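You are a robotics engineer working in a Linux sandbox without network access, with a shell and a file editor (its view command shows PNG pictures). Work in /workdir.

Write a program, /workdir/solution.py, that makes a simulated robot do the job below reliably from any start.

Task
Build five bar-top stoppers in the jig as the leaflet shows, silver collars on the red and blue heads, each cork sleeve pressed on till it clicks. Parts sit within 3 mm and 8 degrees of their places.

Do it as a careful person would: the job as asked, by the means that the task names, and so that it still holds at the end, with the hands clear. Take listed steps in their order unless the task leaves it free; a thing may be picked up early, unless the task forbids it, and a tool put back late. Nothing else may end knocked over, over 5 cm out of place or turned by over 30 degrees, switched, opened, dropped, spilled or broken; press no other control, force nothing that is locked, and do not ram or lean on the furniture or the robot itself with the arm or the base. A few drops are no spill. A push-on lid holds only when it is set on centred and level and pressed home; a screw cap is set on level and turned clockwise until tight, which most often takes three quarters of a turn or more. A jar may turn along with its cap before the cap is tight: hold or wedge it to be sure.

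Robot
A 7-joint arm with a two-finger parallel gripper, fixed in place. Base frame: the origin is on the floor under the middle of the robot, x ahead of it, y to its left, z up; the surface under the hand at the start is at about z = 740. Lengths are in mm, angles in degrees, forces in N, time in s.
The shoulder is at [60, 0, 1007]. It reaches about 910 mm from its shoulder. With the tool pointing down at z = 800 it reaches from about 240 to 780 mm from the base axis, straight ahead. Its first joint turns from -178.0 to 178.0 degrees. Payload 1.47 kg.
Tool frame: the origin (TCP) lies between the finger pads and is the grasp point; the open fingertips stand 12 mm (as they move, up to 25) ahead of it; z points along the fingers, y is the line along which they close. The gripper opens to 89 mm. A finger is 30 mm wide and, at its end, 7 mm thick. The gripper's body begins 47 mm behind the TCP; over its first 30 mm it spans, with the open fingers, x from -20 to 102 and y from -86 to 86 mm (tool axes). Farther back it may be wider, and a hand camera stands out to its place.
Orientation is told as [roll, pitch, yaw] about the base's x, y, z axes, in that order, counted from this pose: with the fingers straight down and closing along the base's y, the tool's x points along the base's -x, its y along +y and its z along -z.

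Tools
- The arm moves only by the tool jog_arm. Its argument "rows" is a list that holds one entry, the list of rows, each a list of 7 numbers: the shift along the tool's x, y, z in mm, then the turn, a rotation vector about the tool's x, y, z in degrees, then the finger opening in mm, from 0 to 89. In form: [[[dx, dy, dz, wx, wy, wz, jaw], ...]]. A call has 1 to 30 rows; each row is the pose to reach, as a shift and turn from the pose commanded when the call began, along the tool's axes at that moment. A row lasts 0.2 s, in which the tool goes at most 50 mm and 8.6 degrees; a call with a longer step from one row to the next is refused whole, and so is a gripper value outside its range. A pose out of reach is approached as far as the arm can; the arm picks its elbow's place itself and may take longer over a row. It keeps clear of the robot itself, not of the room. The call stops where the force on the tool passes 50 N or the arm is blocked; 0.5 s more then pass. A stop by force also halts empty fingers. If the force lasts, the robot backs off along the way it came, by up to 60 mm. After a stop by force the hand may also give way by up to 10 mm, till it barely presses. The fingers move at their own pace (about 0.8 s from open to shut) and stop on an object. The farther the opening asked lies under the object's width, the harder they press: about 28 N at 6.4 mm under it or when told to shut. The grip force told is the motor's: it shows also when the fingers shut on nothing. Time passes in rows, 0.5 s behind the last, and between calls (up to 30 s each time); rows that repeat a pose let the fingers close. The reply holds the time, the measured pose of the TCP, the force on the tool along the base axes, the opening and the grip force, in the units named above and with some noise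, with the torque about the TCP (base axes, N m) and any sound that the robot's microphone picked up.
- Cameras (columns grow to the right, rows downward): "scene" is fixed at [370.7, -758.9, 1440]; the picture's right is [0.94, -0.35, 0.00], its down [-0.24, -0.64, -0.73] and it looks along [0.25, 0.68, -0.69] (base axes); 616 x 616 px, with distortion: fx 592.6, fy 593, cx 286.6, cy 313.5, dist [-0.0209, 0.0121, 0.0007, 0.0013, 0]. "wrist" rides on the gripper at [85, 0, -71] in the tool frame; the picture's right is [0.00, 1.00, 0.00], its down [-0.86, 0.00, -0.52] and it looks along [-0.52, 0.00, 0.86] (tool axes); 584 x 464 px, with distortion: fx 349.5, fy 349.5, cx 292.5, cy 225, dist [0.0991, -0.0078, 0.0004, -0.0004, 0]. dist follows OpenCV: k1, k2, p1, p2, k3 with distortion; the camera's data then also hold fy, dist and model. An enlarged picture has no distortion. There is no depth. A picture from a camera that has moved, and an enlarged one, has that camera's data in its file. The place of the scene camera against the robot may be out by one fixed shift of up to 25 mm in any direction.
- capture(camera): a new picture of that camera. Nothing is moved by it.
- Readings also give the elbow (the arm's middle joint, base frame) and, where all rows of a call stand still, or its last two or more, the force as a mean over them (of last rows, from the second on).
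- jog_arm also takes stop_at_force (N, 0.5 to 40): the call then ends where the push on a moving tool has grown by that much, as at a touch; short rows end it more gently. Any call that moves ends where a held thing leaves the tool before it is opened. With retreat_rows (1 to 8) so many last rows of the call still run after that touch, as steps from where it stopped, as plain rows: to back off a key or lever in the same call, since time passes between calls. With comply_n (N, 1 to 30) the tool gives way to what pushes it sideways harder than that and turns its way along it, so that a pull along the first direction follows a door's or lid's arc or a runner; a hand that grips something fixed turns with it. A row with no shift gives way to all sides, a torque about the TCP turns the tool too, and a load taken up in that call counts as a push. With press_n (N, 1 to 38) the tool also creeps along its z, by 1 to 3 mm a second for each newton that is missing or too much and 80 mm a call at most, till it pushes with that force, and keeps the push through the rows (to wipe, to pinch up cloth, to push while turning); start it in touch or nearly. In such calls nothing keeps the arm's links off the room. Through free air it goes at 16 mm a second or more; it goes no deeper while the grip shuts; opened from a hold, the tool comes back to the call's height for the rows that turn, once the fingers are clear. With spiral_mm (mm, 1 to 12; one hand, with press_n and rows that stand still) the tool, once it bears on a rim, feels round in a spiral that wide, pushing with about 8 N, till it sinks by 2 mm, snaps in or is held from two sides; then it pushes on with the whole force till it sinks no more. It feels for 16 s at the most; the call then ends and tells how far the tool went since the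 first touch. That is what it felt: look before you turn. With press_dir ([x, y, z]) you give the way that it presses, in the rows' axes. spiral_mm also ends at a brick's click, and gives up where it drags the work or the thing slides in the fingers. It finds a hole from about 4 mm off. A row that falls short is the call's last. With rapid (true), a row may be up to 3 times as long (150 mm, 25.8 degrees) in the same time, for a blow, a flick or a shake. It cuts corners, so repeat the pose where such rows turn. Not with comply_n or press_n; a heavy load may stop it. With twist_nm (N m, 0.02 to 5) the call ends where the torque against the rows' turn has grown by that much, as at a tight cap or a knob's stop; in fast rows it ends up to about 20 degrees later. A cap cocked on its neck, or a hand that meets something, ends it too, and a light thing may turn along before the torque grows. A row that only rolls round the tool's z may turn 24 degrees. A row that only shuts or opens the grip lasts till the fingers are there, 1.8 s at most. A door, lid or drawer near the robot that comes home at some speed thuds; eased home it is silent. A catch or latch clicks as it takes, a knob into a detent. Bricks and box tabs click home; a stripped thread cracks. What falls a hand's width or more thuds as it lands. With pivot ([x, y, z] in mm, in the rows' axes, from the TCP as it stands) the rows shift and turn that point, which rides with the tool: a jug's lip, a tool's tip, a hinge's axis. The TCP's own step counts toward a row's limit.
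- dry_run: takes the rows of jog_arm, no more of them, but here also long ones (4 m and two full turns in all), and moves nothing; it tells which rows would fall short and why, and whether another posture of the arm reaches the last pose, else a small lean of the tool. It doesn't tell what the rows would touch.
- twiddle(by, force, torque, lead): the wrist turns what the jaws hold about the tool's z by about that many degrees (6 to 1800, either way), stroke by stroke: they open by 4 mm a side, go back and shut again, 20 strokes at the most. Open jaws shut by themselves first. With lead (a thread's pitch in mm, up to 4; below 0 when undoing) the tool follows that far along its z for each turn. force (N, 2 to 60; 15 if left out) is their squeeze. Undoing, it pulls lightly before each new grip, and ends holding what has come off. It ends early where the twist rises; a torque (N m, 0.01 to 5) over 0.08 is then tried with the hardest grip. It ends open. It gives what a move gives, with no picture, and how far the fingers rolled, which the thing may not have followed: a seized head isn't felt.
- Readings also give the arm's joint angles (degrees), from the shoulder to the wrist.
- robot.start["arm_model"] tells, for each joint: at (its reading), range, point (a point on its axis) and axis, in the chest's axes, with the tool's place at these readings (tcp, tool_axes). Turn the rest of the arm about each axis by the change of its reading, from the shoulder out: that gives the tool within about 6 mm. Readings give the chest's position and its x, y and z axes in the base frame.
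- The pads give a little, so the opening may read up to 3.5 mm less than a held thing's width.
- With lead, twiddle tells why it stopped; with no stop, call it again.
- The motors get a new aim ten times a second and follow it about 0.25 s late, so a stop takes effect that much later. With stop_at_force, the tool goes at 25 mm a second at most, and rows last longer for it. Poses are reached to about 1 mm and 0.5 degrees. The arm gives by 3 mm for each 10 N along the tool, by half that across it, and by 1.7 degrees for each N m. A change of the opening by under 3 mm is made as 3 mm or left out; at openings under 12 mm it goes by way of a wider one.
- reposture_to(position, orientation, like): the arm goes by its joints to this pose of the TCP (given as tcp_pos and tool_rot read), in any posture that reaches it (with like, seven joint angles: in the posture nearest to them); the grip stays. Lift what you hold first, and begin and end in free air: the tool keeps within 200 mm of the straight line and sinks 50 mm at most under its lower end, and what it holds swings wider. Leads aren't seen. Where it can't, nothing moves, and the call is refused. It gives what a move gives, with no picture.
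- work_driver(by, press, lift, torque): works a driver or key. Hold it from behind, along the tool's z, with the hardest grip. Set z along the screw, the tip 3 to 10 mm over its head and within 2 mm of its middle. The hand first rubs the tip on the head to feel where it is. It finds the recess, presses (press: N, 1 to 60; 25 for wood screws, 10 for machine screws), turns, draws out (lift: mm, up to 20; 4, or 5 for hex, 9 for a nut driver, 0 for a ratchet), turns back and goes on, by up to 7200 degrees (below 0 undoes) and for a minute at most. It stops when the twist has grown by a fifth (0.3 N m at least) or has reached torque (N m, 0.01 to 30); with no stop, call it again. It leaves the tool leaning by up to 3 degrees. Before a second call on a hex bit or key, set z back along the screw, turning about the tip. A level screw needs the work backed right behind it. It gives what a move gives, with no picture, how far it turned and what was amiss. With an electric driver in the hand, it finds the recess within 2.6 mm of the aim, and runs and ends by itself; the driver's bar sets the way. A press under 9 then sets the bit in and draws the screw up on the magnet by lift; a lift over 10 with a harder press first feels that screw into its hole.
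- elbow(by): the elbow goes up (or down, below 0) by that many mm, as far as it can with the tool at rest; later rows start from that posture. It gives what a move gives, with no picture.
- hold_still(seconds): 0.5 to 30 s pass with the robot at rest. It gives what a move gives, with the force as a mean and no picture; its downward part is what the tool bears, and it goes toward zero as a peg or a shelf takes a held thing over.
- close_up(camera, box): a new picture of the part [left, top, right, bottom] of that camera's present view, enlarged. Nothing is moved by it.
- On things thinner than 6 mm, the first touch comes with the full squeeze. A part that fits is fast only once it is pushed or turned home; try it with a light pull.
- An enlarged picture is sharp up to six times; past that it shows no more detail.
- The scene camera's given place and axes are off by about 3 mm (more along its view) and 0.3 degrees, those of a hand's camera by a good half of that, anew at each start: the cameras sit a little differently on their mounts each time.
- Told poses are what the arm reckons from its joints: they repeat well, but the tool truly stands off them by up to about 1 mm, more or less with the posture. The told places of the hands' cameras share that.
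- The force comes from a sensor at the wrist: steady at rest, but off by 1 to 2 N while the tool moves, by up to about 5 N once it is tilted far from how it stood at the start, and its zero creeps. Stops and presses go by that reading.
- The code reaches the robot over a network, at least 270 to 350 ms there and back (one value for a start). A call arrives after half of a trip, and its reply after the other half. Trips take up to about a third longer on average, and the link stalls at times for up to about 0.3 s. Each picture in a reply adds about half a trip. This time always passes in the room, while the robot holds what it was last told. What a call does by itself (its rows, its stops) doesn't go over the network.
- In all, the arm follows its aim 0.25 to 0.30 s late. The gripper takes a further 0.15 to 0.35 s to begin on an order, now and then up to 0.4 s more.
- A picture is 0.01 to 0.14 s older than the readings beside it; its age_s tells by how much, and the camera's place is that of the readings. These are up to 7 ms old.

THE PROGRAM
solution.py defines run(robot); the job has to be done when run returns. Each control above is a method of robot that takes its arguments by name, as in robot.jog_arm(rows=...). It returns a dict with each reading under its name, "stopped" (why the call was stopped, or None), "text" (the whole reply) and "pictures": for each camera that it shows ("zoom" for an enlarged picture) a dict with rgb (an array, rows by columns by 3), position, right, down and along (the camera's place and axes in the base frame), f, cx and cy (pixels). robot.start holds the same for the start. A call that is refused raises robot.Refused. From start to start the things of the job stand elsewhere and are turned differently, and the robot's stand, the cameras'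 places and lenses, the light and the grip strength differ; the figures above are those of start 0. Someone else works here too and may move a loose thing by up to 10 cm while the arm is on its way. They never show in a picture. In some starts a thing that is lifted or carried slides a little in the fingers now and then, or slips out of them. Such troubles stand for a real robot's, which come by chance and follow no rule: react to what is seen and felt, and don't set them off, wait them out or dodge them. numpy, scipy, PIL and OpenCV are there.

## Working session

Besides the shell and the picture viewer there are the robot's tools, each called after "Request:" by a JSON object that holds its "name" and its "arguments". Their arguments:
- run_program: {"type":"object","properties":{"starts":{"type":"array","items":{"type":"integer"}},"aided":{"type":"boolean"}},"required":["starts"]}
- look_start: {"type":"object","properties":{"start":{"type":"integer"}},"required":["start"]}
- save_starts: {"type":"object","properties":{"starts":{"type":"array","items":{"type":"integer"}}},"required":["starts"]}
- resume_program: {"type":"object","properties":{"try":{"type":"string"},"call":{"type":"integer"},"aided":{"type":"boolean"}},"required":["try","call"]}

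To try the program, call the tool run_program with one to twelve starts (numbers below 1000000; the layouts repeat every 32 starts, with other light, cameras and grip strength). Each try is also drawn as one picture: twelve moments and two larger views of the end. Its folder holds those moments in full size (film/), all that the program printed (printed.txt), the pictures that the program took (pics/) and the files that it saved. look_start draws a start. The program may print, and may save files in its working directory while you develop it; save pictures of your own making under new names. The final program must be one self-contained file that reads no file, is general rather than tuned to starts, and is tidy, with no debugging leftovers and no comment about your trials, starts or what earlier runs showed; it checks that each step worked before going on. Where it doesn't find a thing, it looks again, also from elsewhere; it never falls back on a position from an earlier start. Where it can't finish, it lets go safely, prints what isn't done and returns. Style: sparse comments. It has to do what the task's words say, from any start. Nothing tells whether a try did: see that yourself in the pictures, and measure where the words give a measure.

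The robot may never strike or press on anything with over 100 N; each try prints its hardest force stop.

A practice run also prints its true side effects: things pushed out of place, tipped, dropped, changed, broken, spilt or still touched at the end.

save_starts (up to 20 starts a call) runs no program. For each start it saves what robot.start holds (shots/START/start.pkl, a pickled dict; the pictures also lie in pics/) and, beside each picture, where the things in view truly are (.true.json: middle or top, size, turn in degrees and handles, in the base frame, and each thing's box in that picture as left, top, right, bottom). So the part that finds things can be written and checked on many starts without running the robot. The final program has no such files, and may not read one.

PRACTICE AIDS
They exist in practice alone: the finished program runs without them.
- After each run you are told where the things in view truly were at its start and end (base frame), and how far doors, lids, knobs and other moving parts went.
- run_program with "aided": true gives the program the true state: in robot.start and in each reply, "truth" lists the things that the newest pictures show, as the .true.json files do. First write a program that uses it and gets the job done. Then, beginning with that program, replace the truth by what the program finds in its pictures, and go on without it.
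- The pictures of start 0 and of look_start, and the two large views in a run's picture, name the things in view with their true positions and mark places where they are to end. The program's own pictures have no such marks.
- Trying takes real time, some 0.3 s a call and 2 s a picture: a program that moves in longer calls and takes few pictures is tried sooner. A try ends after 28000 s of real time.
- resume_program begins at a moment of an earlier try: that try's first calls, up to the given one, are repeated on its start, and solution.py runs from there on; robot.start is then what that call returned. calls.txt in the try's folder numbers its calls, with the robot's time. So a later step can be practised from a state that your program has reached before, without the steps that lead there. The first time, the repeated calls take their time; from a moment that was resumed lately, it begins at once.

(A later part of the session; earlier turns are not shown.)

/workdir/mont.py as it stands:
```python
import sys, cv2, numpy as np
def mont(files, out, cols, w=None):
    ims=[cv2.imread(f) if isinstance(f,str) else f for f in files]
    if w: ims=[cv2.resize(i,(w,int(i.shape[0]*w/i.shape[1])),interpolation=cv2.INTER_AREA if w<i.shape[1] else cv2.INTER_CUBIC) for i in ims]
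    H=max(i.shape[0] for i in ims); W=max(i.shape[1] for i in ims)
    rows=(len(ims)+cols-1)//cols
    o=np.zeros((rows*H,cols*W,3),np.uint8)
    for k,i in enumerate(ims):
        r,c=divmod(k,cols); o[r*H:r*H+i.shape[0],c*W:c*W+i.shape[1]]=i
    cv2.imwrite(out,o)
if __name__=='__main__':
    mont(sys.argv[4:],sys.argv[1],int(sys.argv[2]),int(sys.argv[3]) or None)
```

Request:
{"name": "run_program", "arguments": {"starts": [0,1,2,4,5,6,8,10,11,12,13,15]}}

```text
start 0: the program ran to its end; ended at 16 s after 10 calls; force stops 0; side effects: none; picture: runs/005_start0/film.png
truly, at the start (base frame, mm): stopper head middle [667.0, 296.0, 766.0], turned -67.0 degrees; stopper collar middle [517.0, -76.0, 744.0], turned -47.0 degrees; stopper head middle [638.0, 181.0, 766.0], turned -67.0 degrees; stopper collar middle [762.0, -116.0, 744.0], turned 36.0 degrees; stopper head middle [589.0, 295.0, 766.0], turned -67.0 degrees; stopper collar middle [781.0, -7.0, 744.0], turned 73.0 degrees; stopper head middle [692.0, 237.0, 766.0], turned -67.0 degrees; stopper collar middle [737.0, -59.0, 744.0], turned 133.0 degrees; stopper head middle [613.0, 238.0, 766.0], turned -67.0 degrees; stopper collar middle [721.0, 0.0, 744.0], turned -89.0 degrees; cork sleeve middle [489.0, -371.0, 756.0], turned -77.0 degrees; cork sleeve middle [502.0, -432.0, 756.0], turned -77.0 degrees; cork sleeve middle [516.0, -492.0, 756.0], turned -77.0 degrees; cork sleeve middle [565.0, -385.0, 756.0], turned -77.0 degrees; cork sleeve middle [580.0, -447.0, 756.0], turned -77.0 degrees; head tray middle [646.0, 252.0, 747.0], turned -67.0 degrees
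truly, at the end (base frame, mm): stopper head middle [667.0, 296.0, 766.0], turned -67.0 degrees; stopper collar middle [517.0, -76.0, 744.0], turned -47.0 degrees; stopper head middle [638.0, 181.0, 766.0], turned -67.0 degrees; stopper collar middle [762.0, -116.0, 744.0], turned 36.0 degrees; stopper head middle [589.0, 295.0, 766.0], turned -67.0 degrees; stopper collar middle [781.0, -7.0, 744.0], turned 73.0 degrees; stopper head middle [692.0, 237.0, 766.0], turned -67.0 degrees; stopper collar middle [737.0, -59.0, 744.0], turned 133.0 degrees; stopper head middle [613.0, 238.0, 766.0], turned -67.0 degrees; stopper collar middle [721.0, 0.0, 744.0], turned -89.0 degrees; cork sleeve middle [489.0, -371.0, 756.0], turned -77.0 degrees; cork sleeve middle [502.0, -432.0, 756.0], turned -77.0 degrees; cork sleeve middle [516.0, -492.0, 756.0], turned -77.0 degrees; cork sleeve middle [565.0, -385.0, 756.0], turned -77.0 degrees; cork sleeve middle [580.0, -447.0, 756.0], turned -77.0 degrees; sleeve tray middle [537.0, -424.0, 747.0], turned -77.0 degrees
-7 [-7.3, -7.6, -42.2, 123.2, -9.3, 31.6, 6.5]

start 1: the program ran to its end; ended at 17 s after 10 calls; force stops 0; side effects: none; picture: runs/005_start1/film.png
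truly, at the start (base frame, mm): stopper head middle [754.0, 369.0, 766.0], turned -95.0 degrees; stopper collar middle [781.0, 9.0, 744.0], turned -166.0 degrees; stopper head middle [674.0, 281.0, 766.0], turned -95.0 degrees; stopper collar middle [736.0, -206.0, 744.0], turned -124.0 degrees; stopper head middle [684.0, 405.0, 766.0], turned -95.0 degrees; stopper collar middle [734.0, -128.0, 744.0], turned -14.0 degrees; stopper head middle [749.0, 305.0, 766.0], turned -95.0 degrees; stopper collar middle [649.0, 178.0, 744.0], turned -55.0 degrees; stopper head middle [679.0, 343.0, 766.0], turned -95.0 degrees; stopper collar middle [692.0, -57.0, 744.0], turned 141.0 degrees; cork sleeve middle [550.0, -267.0, 756.0], turned -108.0 degrees; cork sleeve middle [531.0, -326.0, 756.0], turned -108.0 degrees; cork sleeve middle [512.0, -384.0, 756.0], turned -108.0 degrees; cork sleeve middle [609.0, -318.0, 756.0], turned -108.0 degrees; cork sleeve middle [590.0, -378.0, 756.0], turned -108.0 degrees; head tray middle [715.0, 340.0, 747.0], turned -95.0 degrees
truly, at the end (base frame, mm): stopper head middle [754.0, 369.0, 766.0], turned -95.0 degrees; stopper collar middle [781.0, 9.0, 744.0], turned -166.0 degrees; stopper head middle [674.0, 281.0, 766.0], turned -95.0 degrees; stopper collar middle [736.0, -206.0, 744.0], turned -124.0 degrees; stopper head middle [684.0, 405.0, 766.0], turned -95.0 degrees; stopper collar middle [734.0, -128.0, 744.0], turned -14.0 degrees; stopper head middle [749.0, 305.0, 766.0], turned -95.0 degrees; stopper collar middle [649.0, 178.0, 744.0], turned -55.0 degrees; stopper head middle [679.0, 343.0, 766.0], turned -95.0 degrees; stopper collar middle [692.0, -57.0, 744.0], turned 141.0 degrees; cork sleeve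 middle [550.0, -267.0, 756.0], turned -108.0 degrees; cork sleeve middle [531.0, -326.0, 756.0], turned -108.0 degrees; cork sleeve middle [512.0, -384.0, 756.0], turned -108.0 degrees; cork sleeve middle [609.0, -318.0, 756.0], turned -108.0 degrees; cork sleeve middle [590.0, -378.0, 756.0], turned -108.0 degrees; sleeve tray middle [565.0, -337.0, 747.0], turned -108.0 degrees
2 [-1.9, -7.2, -38.7, 123.4, -8.8, 31.5, 6.2]

start 2: the program ran to its end; ended at 15 s after 10 calls; force stops 0; side effects: none; picture: runs/005_start2/film.png
truly, at the start (base frame, mm): stopper head middle [641.0, 435.0, 766.0], turned -93.0 degrees; stopper collar middle [794.0, -120.0, 744.0], turned -4.0 degrees; stopper head middle [564.0, 345.0, 766.0], turned -93.0 degrees; stopper collar middle [761.0, -40.0, 744.0], turned 169.0 degrees; stopper head middle [571.0, 469.0, 766.0], turned -93.0 degrees; stopper collar middle [554.0, 147.0, 744.0], turned -155.0 degrees; stopper head middle [637.0, 371.0, 766.0], turned -93.0 degrees; stopper collar middle [750.0, 281.0, 744.0], turned 121.0 degrees; stopper head middle [567.0, 407.0, 766.0], turned -93.0 degrees; stopper collar middle [775.0, 120.0, 744.0], turned -172.0 degrees; cork sleeve middle [494.0, -266.0, 756.0], turned -61.0 degrees; cork sleeve middle [523.0, -320.0, 756.0], turned -61.0 degrees; cork sleeve middle [553.0, -375.0, 756.0], turned -61.0 degrees; cork sleeve middle [571.0, -258.0, 756.0], turned -61.0 degrees; cork sleeve middle [602.0, -314.0, 756.0], turned -61.0 degrees; sleeve tray middle [555.0, -303.0, 747.0], turned -61.0 degrees
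truly, at the end (base frame, mm): stopper head middle [641.0, 435.0, 766.0], turned -93.0 degrees; stopper head middle [564.0, 345.0, 766.0], turned -93.0 degrees; stopper head middle [571.0, 469.0, 766.0], turned -93.0 degrees; stopper collar middle [554.0, 147.0, 744.0], turned -155.0 degrees; stopper head middle [637.0, 371.0, 766.0], turned -93.0 degrees; stopper collar middle [750.0, 281.0, 744.0], turned 121.0 degrees; stopper head middle [567.0, 407.0, 766.0], turned -93.0 degrees; stopper collar middle [775.0, 120.0, 744.0], turned -172.0 degrees; cork sleeve middle [494.0, -266.0, 756.0], turned -61.0 degrees; cork sleeve middle [523.0, -320.0, 756.0], turned -61.0 degrees; cork sleeve middle [553.0, -375.0, 756.0], turned -61.0 degrees; cork sleeve middle [571.0, -258.0, 756.0], turned -61.0 degrees; cork sleeve middle [602.0, -314.0, 756.0], turned -61.0 degrees; head tray middle [603.0, 405.0, 747.0], turned -93.0 degrees
1 [2.2, -7.5, 42.0, 123.2, 9.6, 31.8, -6.9]

start 4: the program ran to its end; ended at 15 s after 10 calls; force stops 0; side effects: none; picture: runs/005_start4/film.png
truly, at the start (base frame, mm): stopper head middle [545.0, 245.0, 766.0], turned -107.0 degrees; stopper collar middle [592.0, -347.0, 744.0], turned 121.0 degrees; stopper head middle [449.0, 175.0, 766.0], turned -107.0 degrees; stopper collar middle [765.0, 39.0, 744.0], turned 75.0 degrees; stopper head middle [484.0, 294.0, 766.0], turned -107.0 degrees; stopper collar middle [477.0, -132.0, 744.0], turned -21.0 degrees; stopper head middle [526.0, 183.0, 766.0], turned -107.0 degrees; stopper collar middle [432.0, -75.0, 744.0], turned -88.0 degrees; stopper head middle [466.0, 234.0, 766.0], turned -107.0 degrees; stopper collar middle [425.0, -304.0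, 744.0], turned -83.0 degrees; cork sleeve middle [485.0, -442.0, 756.0], turned -87.0 degrees; cork sleeve middle [488.0, -504.0, 756.0], turned -87.0 degrees; cork sleeve middle [491.0, -566.0, 756.0], turned -87.0 degrees; cork sleeve middle [558.0, -469.0, 756.0], turned -87.0 degrees; cork sleeve middle [561.0, -533.0, 756.0], turned -87.0 degrees
truly, at the end (base frame, mm): stopper head middle [545.0, 245.0, 766.0], turned -107.0 degrees; stopper collar middle [592.0, -347.0, 744.0], turned 121.0 degrees; stopper head middle [449.0, 175.0, 766.0], turned -107.0 degrees; stopper collar middle [765.0, 39.0, 744.0], turned 75.0 degrees; stopper head middle [484.0, 294.0, 766.0], turned -107.0 degrees; stopper collar middle [477.0, -132.0, 744.0], turned -21.0 degrees; stopper head middle [526.0, 183.0, 766.0], turned -107.0 degrees; stopper collar middle [432.0, -75.0, 744.0], turned -88.0 degrees; stopper head middle [466.0, 234.0, 766.0], turned -107.0 degrees; stopper collar middle [425.0, -304.0, 744.0], turned -83.0 degrees; cork sleeve middle [485.0, -442.0, 756.0], turned -87.0 degrees; cork sleeve middle [488.0, -504.0, 756.0], turned -87.0 degrees; cork sleeve middle [491.0, -566.0, 756.0], turned -87.0 degrees; cork sleeve middle [558.0, -469.0, 756.0], turned -87.0 degrees; cork sleeve middle [561.0, -533.0, 756.0], turned -87.0 degrees; head tray middle [501.0, 224.0, 747.0], turned -107.0 degrees
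-2 [2.3, -7.2, 38.7, 123.4, 9.1, 31.4, -6.7]

start 5: the program ran to its end; ended at 16 s after 10 calls; force stops 0; side effects: none; picture: runs/005_start5/film.png
truly, at the start (base frame, mm): stopper head middle [530.0, 509.0, 766.0], turned -66.0 degrees; stopper collar middle [453.0, 185.0, 744.0], turned -167.0 degrees; stopper head middle [502.0, 394.0, 766.0], turned -66.0 degrees; stopper collar middle [773.0, -155.0, 744.0], turned 58.0 degrees; stopper head middle [452.0, 508.0, 766.0], turned -66.0 degrees; stopper collar middle [740.0, 349.0, 744.0], turned -156.0 degrees; stopper head middle [556.0, 451.0, 766.0], turned -66.0 degrees; stopper collar middle [666.0, 489.0, 744.0], turned 134.0 degrees; stopper head middle [477.0, 451.0, 766.0], turned -66.0 degrees; stopper collar middle [478.0, 79.0, 744.0], turned 110.0 degrees; cork sleeve middle [432.0, -145.0, 756.0], turned -60.0 degrees; cork sleeve middle [463.0, -198.0, 756.0], turned -60.0 degrees; cork sleeve middle [493.0, -252.0, 756.0], turned -60.0 degrees; cork sleeve middle [509.0, -135.0, 756.0], turned -60.0 degrees; cork sleeve middle [541.0, -190.0, 756.0], turned -60.0 degrees; sleeve tray middle [494.0, -180.0, 747.0], turned -60.0 degrees
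truly, at the end (base frame, mm): stopper head middle [530.0, 509.0, 766.0], turned -66.0 degrees; stopper collar middle [453.0, 185.0, 744.0], turned -167.0 degrees; stopper head middle [502.0, 394.0, 766.0], turned -66.0 degrees; stopper collar middle [773.0, -155.0, 744.0], turned 58.0 degrees; stopper head middle [452.0, 508.0, 766.0], turned -66.0 degrees; stopper collar middle [740.0, 349.0, 744.0], turned -156.0 degrees; stopper head middle [556.0, 451.0, 766.0], turned -66.0 degrees; stopper collar middle [666.0, 489.0, 744.0], turned 134.0 degrees; stopper head middle [477.0, 451.0, 766.0], turned -66.0 degrees; stopper collar middle [478.0, 79.0, 744.0], turned 110.0 degrees; cork sleeve middle [432.0, -145.0, 756.0], turned -60.0 degrees; cork sleeve middle [463.0, -198.0, 756.0], turned -60.0 degrees; cork sleeve middle [493.0, -252.0, 756.0], turned -60.0 degrees; cork sleeve middle [509.0, -135.0, 756.0], turned -60.0 degrees; cork sleeve middle [541.0, -190.0, 756.0], turned -60.0 degrees; head tray middle [510.0, 466.0, 747.0], turned -66.0 degrees
8 [10.1, -7.5, 40.4, 123.3, 9.1, 31.6, -6.4]

start 6: the program ran to its end; ended at 15 s after 10 calls; force stops 0; side effects: none; picture: runs/005_start6/film.png
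truly, at the start (base frame, mm): stopper head middle [580.0, 324.0, 766.0], turned -65.0 degrees; stopper collar middle [517.0, -127.0, 744.0], turned -7.0 degrees; stopper head middle [554.0, 208.0, 766.0], turned -65.0 degrees; stopper collar middle [712.0, -48.0, 744.0], turned -32.0 degrees; stopper head middle [502.0, 321.0, 766.0], turned -65.0 degrees; stopper collar middle [722.0, 40.0, 744.0], turned -35.0 degrees; stopper head middle [607.0, 266.0, 766.0], turned -65.0 degrees; stopper collar middle [530.0, 1.0, 744.0], turned 49.0 degrees; stopper head middle [528.0, 265.0, 766.0], turned -65.0 degrees; stopper collar middle [433.0, -178.0, 744.0], turned 116.0 degrees; cork sleeve middle [541.0, -359.0, 756.0], turned -102.0 degrees; cork sleeve middle [528.0, -419.0, 756.0], turned -102.0 degrees; cork sleeve middle [515.0, -480.0, 756.0], turned -102.0 degrees; cork sleeve middle [605.0, -403.0, 756.0], turned -102.0 degrees; cork sleeve middle [592.0, -466.0, 756.0], turned -102.0 degrees
truly, at the end (base frame, mm): stopper head middle [580.0, 324.0, 766.0], turned -65.0 degrees; stopper collar middle [517.0, -127.0, 744.0], turned -7.0 degrees; stopper head middle [554.0, 208.0, 766.0], turned -65.0 degrees; stopper collar middle [712.0, -48.0, 744.0], turned -32.0 degrees; stopper head middle [502.0, 321.0, 766.0], turned -65.0 degrees; stopper collar middle [722.0, 40.0, 744.0], turned -35.0 degrees; stopper head middle [607.0, 266.0, 766.0], turned -65.0 degrees; stopper collar middle [530.0, 1.0, 744.0], turned 49.0 degrees; stopper head middle [528.0, 265.0, 766.0], turned -65.0 degrees; stopper collar middle [433.0, -178.0, 744.0], turned 116.0 degrees; cork sleeve middle [541.0, -359.0, 756.0], turned -102.0 degrees; cork sleeve middle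 [528.0, -419.0, 756.0], turned -102.0 degrees; cork sleeve middle [515.0, -480.0, 756.0], turned -102.0 degrees; cork sleeve middle [605.0, -403.0, 756.0], turned -102.0 degrees; cork sleeve middle [592.0, -466.0, 756.0], turned -102.0 degrees; head tray middle [561.0, 280.0, 747.0], turned -65.0 degrees
-3 [0.9, -7.1, 39.4, 123.1, 8.2, 31.8, -5.7]

start 8: the program ran to its end; ended at 16 s after 10 calls; force stops 0; side effects: none; picture: runs/005_start8/film.png
truly, at the start (base frame, mm): stopper head middle [593.0, 297.0, 766.0], turned -123.0 degrees; stopper collar middle [782.0, -215.0, 744.0], turned 154.0 degrees; stopper head middle [481.0, 257.0, 766.0], turned -123.0 degrees; stopper collar middle [790.0, 176.0, 744.0], turned 96.0 degrees; stopper head middle [548.0, 361.0, 766.0], turned -123.0 degrees; stopper collar middle [724.0, 305.0, 744.0], turned 59.0 degrees; stopper head middle [558.0, 243.0, 766.0], turned -123.0 degrees; stopper collar middle [703.0, 93.0, 744.0], turned -124.0 degrees; stopper head middle [515.0, 309.0, 766.0], turned -123.0 degrees; stopper collar middle [494.0, -9.0, 744.0], turned 132.0 degrees; cork sleeve middle [544.0, -337.0, 756.0], turned -65.0 degrees; cork sleeve middle [571.0, -393.0, 756.0], turned -65.0 degrees; cork sleeve middle [598.0, -449.0, 756.0], turned -65.0 degrees; cork sleeve middle [622.0, -333.0, 756.0], turned -65.0 degrees; cork sleeve middle [650.0, -391.0, 756.0], turned -65.0 degrees
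truly, at the end (base frame, mm): stopper head middle [593.0, 297.0, 766.0], turned -123.0 degrees; stopper collar middle [782.0, -215.0, 744.0], turned 154.0 degrees; stopper head middle [481.0, 257.0, 766.0], turned -123.0 degrees; stopper collar middle [790.0, 176.0, 744.0], turned 96.0 degrees; stopper head middle [548.0, 361.0, 766.0], turned -123.0 degrees; stopper collar middle [724.0, 305.0, 744.0], turned 59.0 degrees; stopper head middle [558.0, 243.0, 766.0], turned -123.0 degrees; stopper collar middle [703.0, 93.0, 744.0], turned -124.0 degrees; stopper head middle [515.0, 309.0, 766.0], turned -123.0 degrees; stopper collar middle [494.0, -9.0, 744.0], turned 132.0 degrees; cork sleeve middle [544.0, -337.0, 756.0], turned -65.0 degrees; cork sleeve middle [571.0, -393.0, 756.0], turned -65.0 degrees; cork sleeve middle [598.0, -449.0, 756.0], turned -65.0 degrees; cork sleeve middle [622.0, -333.0, 756.0], turned -65.0 degrees; cork sleeve middle [650.0, -391.0, 756.0], turned -65.0 degrees; head tray middle [545.0, 289.0, 747.0], turned -123.0 degrees
2 [4.6, -7.3, 40.3, 123.4, 9.0, 31.4, -6.4]

start 10: the program ran to its end; ended at 16 s after 10 calls; force stops 0; side effects: none; picture: runs/005_start10/film.png
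truly, at the start (base frame, mm): stopper head middle [610.0, 250.0, 766.0], turned -110.0 degrees; stopper collar middle [738.0, 150.0, 744.0], turned 87.0 degrees; stopper head middle [510.0, 186.0, 766.0], turned -110.0 degrees; stopper collar middle [487.0, -69.0, 744.0], turned 120.0 degrees; stopper head middle [552.0, 303.0, 766.0], turned -110.0 degrees; stopper collar middle [736.0, -73.0, 744.0], turned 87.0 degrees; stopper head middle [588.0, 190.0, 766.0], turned -110.0 degrees; stopper collar middle [436.0, -224.0, 744.0], turned 53.0 degrees; stopper head middle [531.0, 244.0, 766.0], turned -110.0 degrees; stopper collar middle [654.0, 64.0, 744.0], turned -2.0 degrees; cork sleeve middle [481.0, -339.0, 756.0], turned -108.0 degrees; cork sleeve middle [462.0, -398.0, 756.0], turned -108.0 degrees; cork sleeve middle [443.0, -457.0, 756.0], turned -108.0 degrees; cork sleeve middle [540.0, -389.0, 756.0], turned -108.0 degrees; cork sleeve middle [521.0, -450.0, 756.0], turned -108.0 degrees; sleeve tray middle [496.0, -409.0, 747.0], turned -108.0 degrees
truly, at the end (base frame, mm): stopper head middle [610.0, 250.0, 766.0], turned -110.0 degrees; stopper collar middle [738.0, 150.0, 744.0], turned 87.0 degrees; stopper head middle [510.0, 186.0, 766.0], turned -110.0 degrees; stopper collar middle [487.0, -69.0, 744.0], turned 120.0 degrees; stopper head middle [552.0, 303.0, 766.0], turned -110.0 degrees; stopper collar middle [736.0, -73.0, 744.0], turned 87.0 degrees; stopper head middle [588.0, 190.0, 766.0], turned -110.0 degrees; stopper collar middle [436.0, -224.0, 744.0], turned 53.0 degrees; stopper head middle [531.0, 244.0, 766.0], turned -110.0 degrees; stopper collar middle [654.0, 64.0, 744.0], turned -2.0 degrees; cork sleeve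 middle [481.0, -339.0, 756.0], turned -108.0 degrees; cork sleeve middle [462.0, -398.0, 756.0], turned -108.0 degrees; cork sleeve middle [443.0, -457.0, 756.0], turned -108.0 degrees; cork sleeve middle [540.0, -389.0, 756.0], turned -108.0 degrees; cork sleeve middle [521.0, -450.0, 756.0], turned -108.0 degrees; head tray middle [565.0, 232.0, 747.0], turned -110.0 degrees
-14 [-8.5, -7.1, 37.7, 123.2, 8.3, 31.7, -5.6]

start 11: the program ran to its end; ended at 16 s after 10 calls; force stops 0; side effects: none; picture: runs/005_start11/film.png
truly, at the start (base frame, mm): stopper head middle [573.0, 281.0, 766.0], turned -73.0 degrees; stopper collar middle [746.0, -162.0, 744.0], turned 82.0 degrees; stopper head middle [532.0, 170.0, 766.0], turned -73.0 degrees; stopper collar middle [746.0, -233.0, 744.0], turned -22.0 degrees; stopper head middle [495.0, 289.0, 766.0], turned -73.0 degrees; stopper collar middle [562.0, -25.0, 744.0], turned 12.0 degrees; stopper head middle [592.0, 220.0, 766.0], turned -73.0 degrees; stopper collar middle [722.0, -94.0, 744.0], turned 55.0 degrees; stopper head middle [513.0, 229.0, 766.0], turned -73.0 degrees; stopper collar middle [768.0, 17.0, 744.0], turned -90.0 degrees; cork sleeve middle [598.0, -367.0, 756.0], turned -125.0 degrees; cork sleeve middle [562.0, -418.0, 756.0], turned -125.0 degrees; cork sleeve middle [526.0, -468.0, 756.0], turned -125.0 degrees; cork sleeve middle [640.0, -433.0, 756.0], turned -125.0 degrees; cork sleeve middle [602.0, -486.0, 756.0], turned -125.0 degrees; sleeve tray middle [592.0, -439.0, 747.0], turned -125.0 degrees
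truly, at the end (base frame, mm): stopper head middle [573.0, 281.0, 766.0], turned -73.0 degrees; stopper collar middle [746.0, -162.0, 744.0], turned 82.0 degrees; stopper head middle [532.0, 170.0, 766.0], turned -73.0 degrees; stopper collar middle [746.0, -233.0, 744.0], turned -22.0 degrees; stopper head middle [495.0, 289.0, 766.0], turned -73.0 degrees; stopper collar middle [562.0, -25.0, 744.0], turned 12.0 degrees; stopper head middle [592.0, 220.0, 766.0], turned -73.0 degrees; stopper collar middle [722.0, -94.0, 744.0], turned 55.0 degrees; stopper head middle [513.0, 229.0, 766.0], turned -73.0 degrees; stopper collar middle [768.0, 17.0, 744.0], turned -90.0 degrees; cork sleeve middle [598.0, -367.0, 756.0], turned -125.0 degrees; cork sleeve middle [562.0, -418.0, 756.0], turned -125.0 degrees; cork sleeve middle [526.0, -468.0, 756.0], turned -125.0 degrees; cork sleeve middle [640.0, -433.0, 756.0], turned -125.0 degrees; cork sleeve middle [602.0, -486.0, 756.0], turned -125.0 degrees; head tray middle [548.0, 240.0, 747.0], turned -73.0 degrees
-10 [-3.4, -7.1, 36.9, 123.4, 7.9, 31.4, -5.5]

start 12: the program ran to its end; ended at 15 s after 10 calls; force stops 0; side effects: none; picture: runs/005_start12/film.png
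truly, at the start (base frame, mm): stopper head middle [644.0, -346.0, 766.0], turned -171.0 degrees; stopper collar middle [275.0, -468.0, 744.0], turned 100.0 degrees; stopper head middle [540.0, -289.0, 766.0], turned -171.0 degrees; stopper collar middle [386.0, -625.0, 744.0], turned 113.0 degrees; stopper head middle [663.0, -270.0, 766.0], turned -171.0 degrees; stopper collar middle [234.0, -424.0, 744.0], turned -153.0 degrees; stopper head middle [581.0, -356.0, 766.0], turned -171.0 degrees; stopper collar middle [379.0, -720.0, 744.0], turned -177.0 degrees; stopper head middle [602.0, -280.0, 766.0], turned -171.0 degrees; stopper collar middle [223.0, -551.0, 744.0], turned 63.0 degrees; cork sleeve middle [169.0, -661.0, 756.0], turned -148.0 degrees; cork sleeve middle [116.0, -693.0, 756.0], turned -148.0 degrees; cork sleeve middle [63.0, -726.0, 756.0], turned -148.0 degrees; cork sleeve middle [181.0, -738.0, 756.0], turned -148.0 degrees; cork sleeve middle [127.0, -771.0, 756.0], turned -148.0 degrees; sleeve tray middle [135.0, -724.0, 747.0], turned -148.0 degrees
truly, at the end (base frame, mm): stopper head middle [644.0, -346.0, 766.0], turned -171.0 degrees; stopper collar middle [275.0, -468.0, 744.0], turned 100.0 degrees; stopper head middle [540.0, -289.0, 766.0], turned -171.0 degrees; stopper collar middle [386.0, -625.0, 744.0], turned 113.0 degrees; stopper head middle [663.0, -270.0, 766.0], turned -171.0 degrees; stopper collar middle [234.0, -424.0, 744.0], turned -153.0 degrees; stopper head middle [581.0, -356.0, 766.0], turned -171.0 degrees; stopper collar middle [379.0, -720.0, 744.0], turned -177.0 degrees; stopper head middle [602.0, -280.0, 766.0], turned -171.0 degrees; stopper collar middle [223.0, -551.0, 744.0], turned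 63.0 degrees; cork sleeve middle [169.0, -661.0, 756.0], turned -148.0 degrees; cork sleeve middle [116.0, -693.0, 756.0], turned -148.0 degrees; cork sleeve middle [63.0, -726.0, 756.0], turned -148.0 degrees; cork sleeve middle [181.0, -738.0, 756.0], turned -148.0 degrees; cork sleeve middle [127.0, -771.0, 756.0], turned -148.0 degrees; head tray middle [607.0, -315.0, 747.0], turned -171.0 degrees
-53 [-48.0, -7.2, 38.2, 123.2, 8.7, 31.8, -6.0]

start 13: the program ran to its end; ended at 16 s after 10 calls; force stops 0; side effects: none; picture: runs/005_start13/film.png
truly, at the start (base frame, mm): stopper head middle [687.0, 319.0, 766.0], turned -91.0 degrees; stopper collar middle [762.0, -49.0, 744.0], turned -1.0 degrees; stopper head middle [613.0, 227.0, 766.0], turned -91.0 degrees; stopper collar middle [490.0, -60.0, 744.0], turned 75.0 degrees; stopper head middle [615.0, 350.0, 766.0], turned -91.0 degrees; stopper collar middle [521.0, 34.0, 744.0], turned 137.0 degrees; stopper head middle [686.0, 255.0, 766.0], turned -91.0 degrees; stopper collar middle [821.0, 220.0, 744.0], turned -54.0 degrees; stopper head middle [614.0, 289.0, 766.0], turned -91.0 degrees; stopper collar middle [713.0, -1.0, 744.0], turned -125.0 degrees; cork sleeve middle [561.0, -293.0, 756.0], turned -117.0 degrees; cork sleeve middle [532.0, -348.0, 756.0], turned -117.0 degrees; cork sleeve middle [503.0, -403.0, 756.0], turned -117.0 degrees; cork sleeve middle [611.0, -353.0, 756.0], turned -117.0 degrees; cork sleeve middle [581.0, -410.0, 756.0], turned -117.0 degrees; head tray middle [650.0, 288.0, 747.0], turned -91.0 degrees
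truly, at the end (base frame, mm): stopper head middle [687.0, 319.0, 766.0], turned -91.0 degrees; stopper collar middle [762.0, -49.0, 744.0], turned -1.0 degrees; stopper head middle [613.0, 227.0, 766.0], turned -91.0 degrees; stopper collar middle [490.0, -60.0, 744.0], turned 75.0 degrees; stopper head middle [615.0, 350.0, 766.0], turned -91.0 degrees; stopper collar middle [521.0, 34.0, 744.0], turned 137.0 degrees; stopper head middle [686.0, 255.0, 766.0], turned -91.0 degrees; stopper collar middle [821.0, 220.0, 744.0], turned -54.0 degrees; stopper head middle [614.0, 289.0, 766.0], turned -91.0 degrees; stopper collar middle [713.0, -1.0, 744.0], turned -125.0 degrees; cork sleeve middle [561.0, -293.0, 756.0], turned -117.0 degrees; cork sleeve middle [532.0, -348.0, 756.0], turned -117.0 degrees; cork sleeve middle [503.0, -403.0, 756.0], turned -117.0 degrees; cork sleeve middle [611.0, -353.0, 756.0], turned -117.0 degrees; cork sleeve middle [581.0, -410.0, 756.0], turned -117.0 degrees; sleeve tray middle [564.0, -365.0, 747.0], turned -117.0 degrees
-2 [-4.9, -7.2, -40.1, 123.1, -9.0, 31.8, 6.4]

start 15: the program ran to its end; ended at 16 s after 10 calls; force stops 0; side effects: none; picture: runs/005_start15/film.png
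truly, at the start (base frame, mm): stopper head middle [644.0, 181.0, 766.0], turned -100.0 degrees; stopper collar middle [472.0, -405.0, 744.0], turned 129.0 degrees; stopper head middle [557.0, 101.0, 766.0], turned -100.0 degrees; stopper collar middle [480.0, -167.0, 744.0], turned -16.0 degrees; stopper head middle [579.0, 223.0, 766.0], turned -100.0 degrees; stopper collar middle [423.0, -221.0, 744.0], turned -137.0 degrees; stopper head middle [633.0, 118.0, 766.0], turned -100.0 degrees; stopper collar middle [503.0, -97.0, 744.0], turned 66.0 degrees; stopper head middle [568.0, 162.0, 766.0], turned -100.0 degrees; stopper collar middle [708.0, -135.0, 744.0], turned 151.0 degrees; cork sleeve middle [602.0, -389.0, 756.0], turned -81.0 degrees; cork sleeve middle [611.0, -451.0, 756.0], turned -81.0 degrees; cork sleeve middle [621.0, -512.0, 756.0], turned -81.0 degrees; cork sleeve middle [677.0, -408.0, 756.0], turned -81.0 degrees; cork sleeve middle [687.0, -471.0, 756.0], turned -81.0 degrees; sleeve tray middle [647.0, -445.0, 747.0], turned -81.0 degrees
truly, at the end (base frame, mm): stopper head middle [644.0, 181.0, 766.0], turned -100.0 degrees; stopper collar middle [472.0, -405.0, 744.0], turned 129.0 degrees; stopper head middle [557.0, 101.0, 766.0], turned -100.0 degrees; stopper collar middle [480.0, -167.0, 744.0], turned -16.0 degrees; stopper head middle [579.0, 223.0, 766.0], turned -100.0 degrees; stopper collar middle [423.0, -221.0, 744.0], turned -137.0 degrees; stopper head middle [633.0, 118.0, 766.0], turned -100.0 degrees; stopper collar middle [503.0, -97.0, 744.0], turned 66.0 degrees; stopper head middle [568.0, 162.0, 766.0], turned -100.0 degrees; stopper collar middle [708.0, -135.0, 744.0], turned 151.0 degrees;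 cork sleeve middle [602.0, -389.0, 756.0], turned -81.0 degrees; cork sleeve middle [677.0, -408.0, 756.0], turned -81.0 degrees; head tray middle [603.0, 155.0, 747.0], turned -100.0 degrees; carton middle [900.0, 270.0, 795.0], turned -94.0 degrees
-21 [-17.5, -7.3, 39.9, 123.3, 8.5, 31.5, -5.7]
```

```bash
cd /workdir; ls runs/005_start2/pics | tr '\n' ' '; python3 mont.py tmp/a.png 5 380 $(for s in 2 5 10 15; do ls runs/005_start$s/pics/*wrist.png | tail -5; done)
```

```text
000_scene.json 000_scene.png 000_wrist.json 000_wrist.png 002_wrist.json 002_wrist.png 005_wrist.json 005_wrist.png 007_wrist.json 007_wrist.png 010_wrist.json 010_wrist.png 012_wrist.json 012_wrist.png 
```

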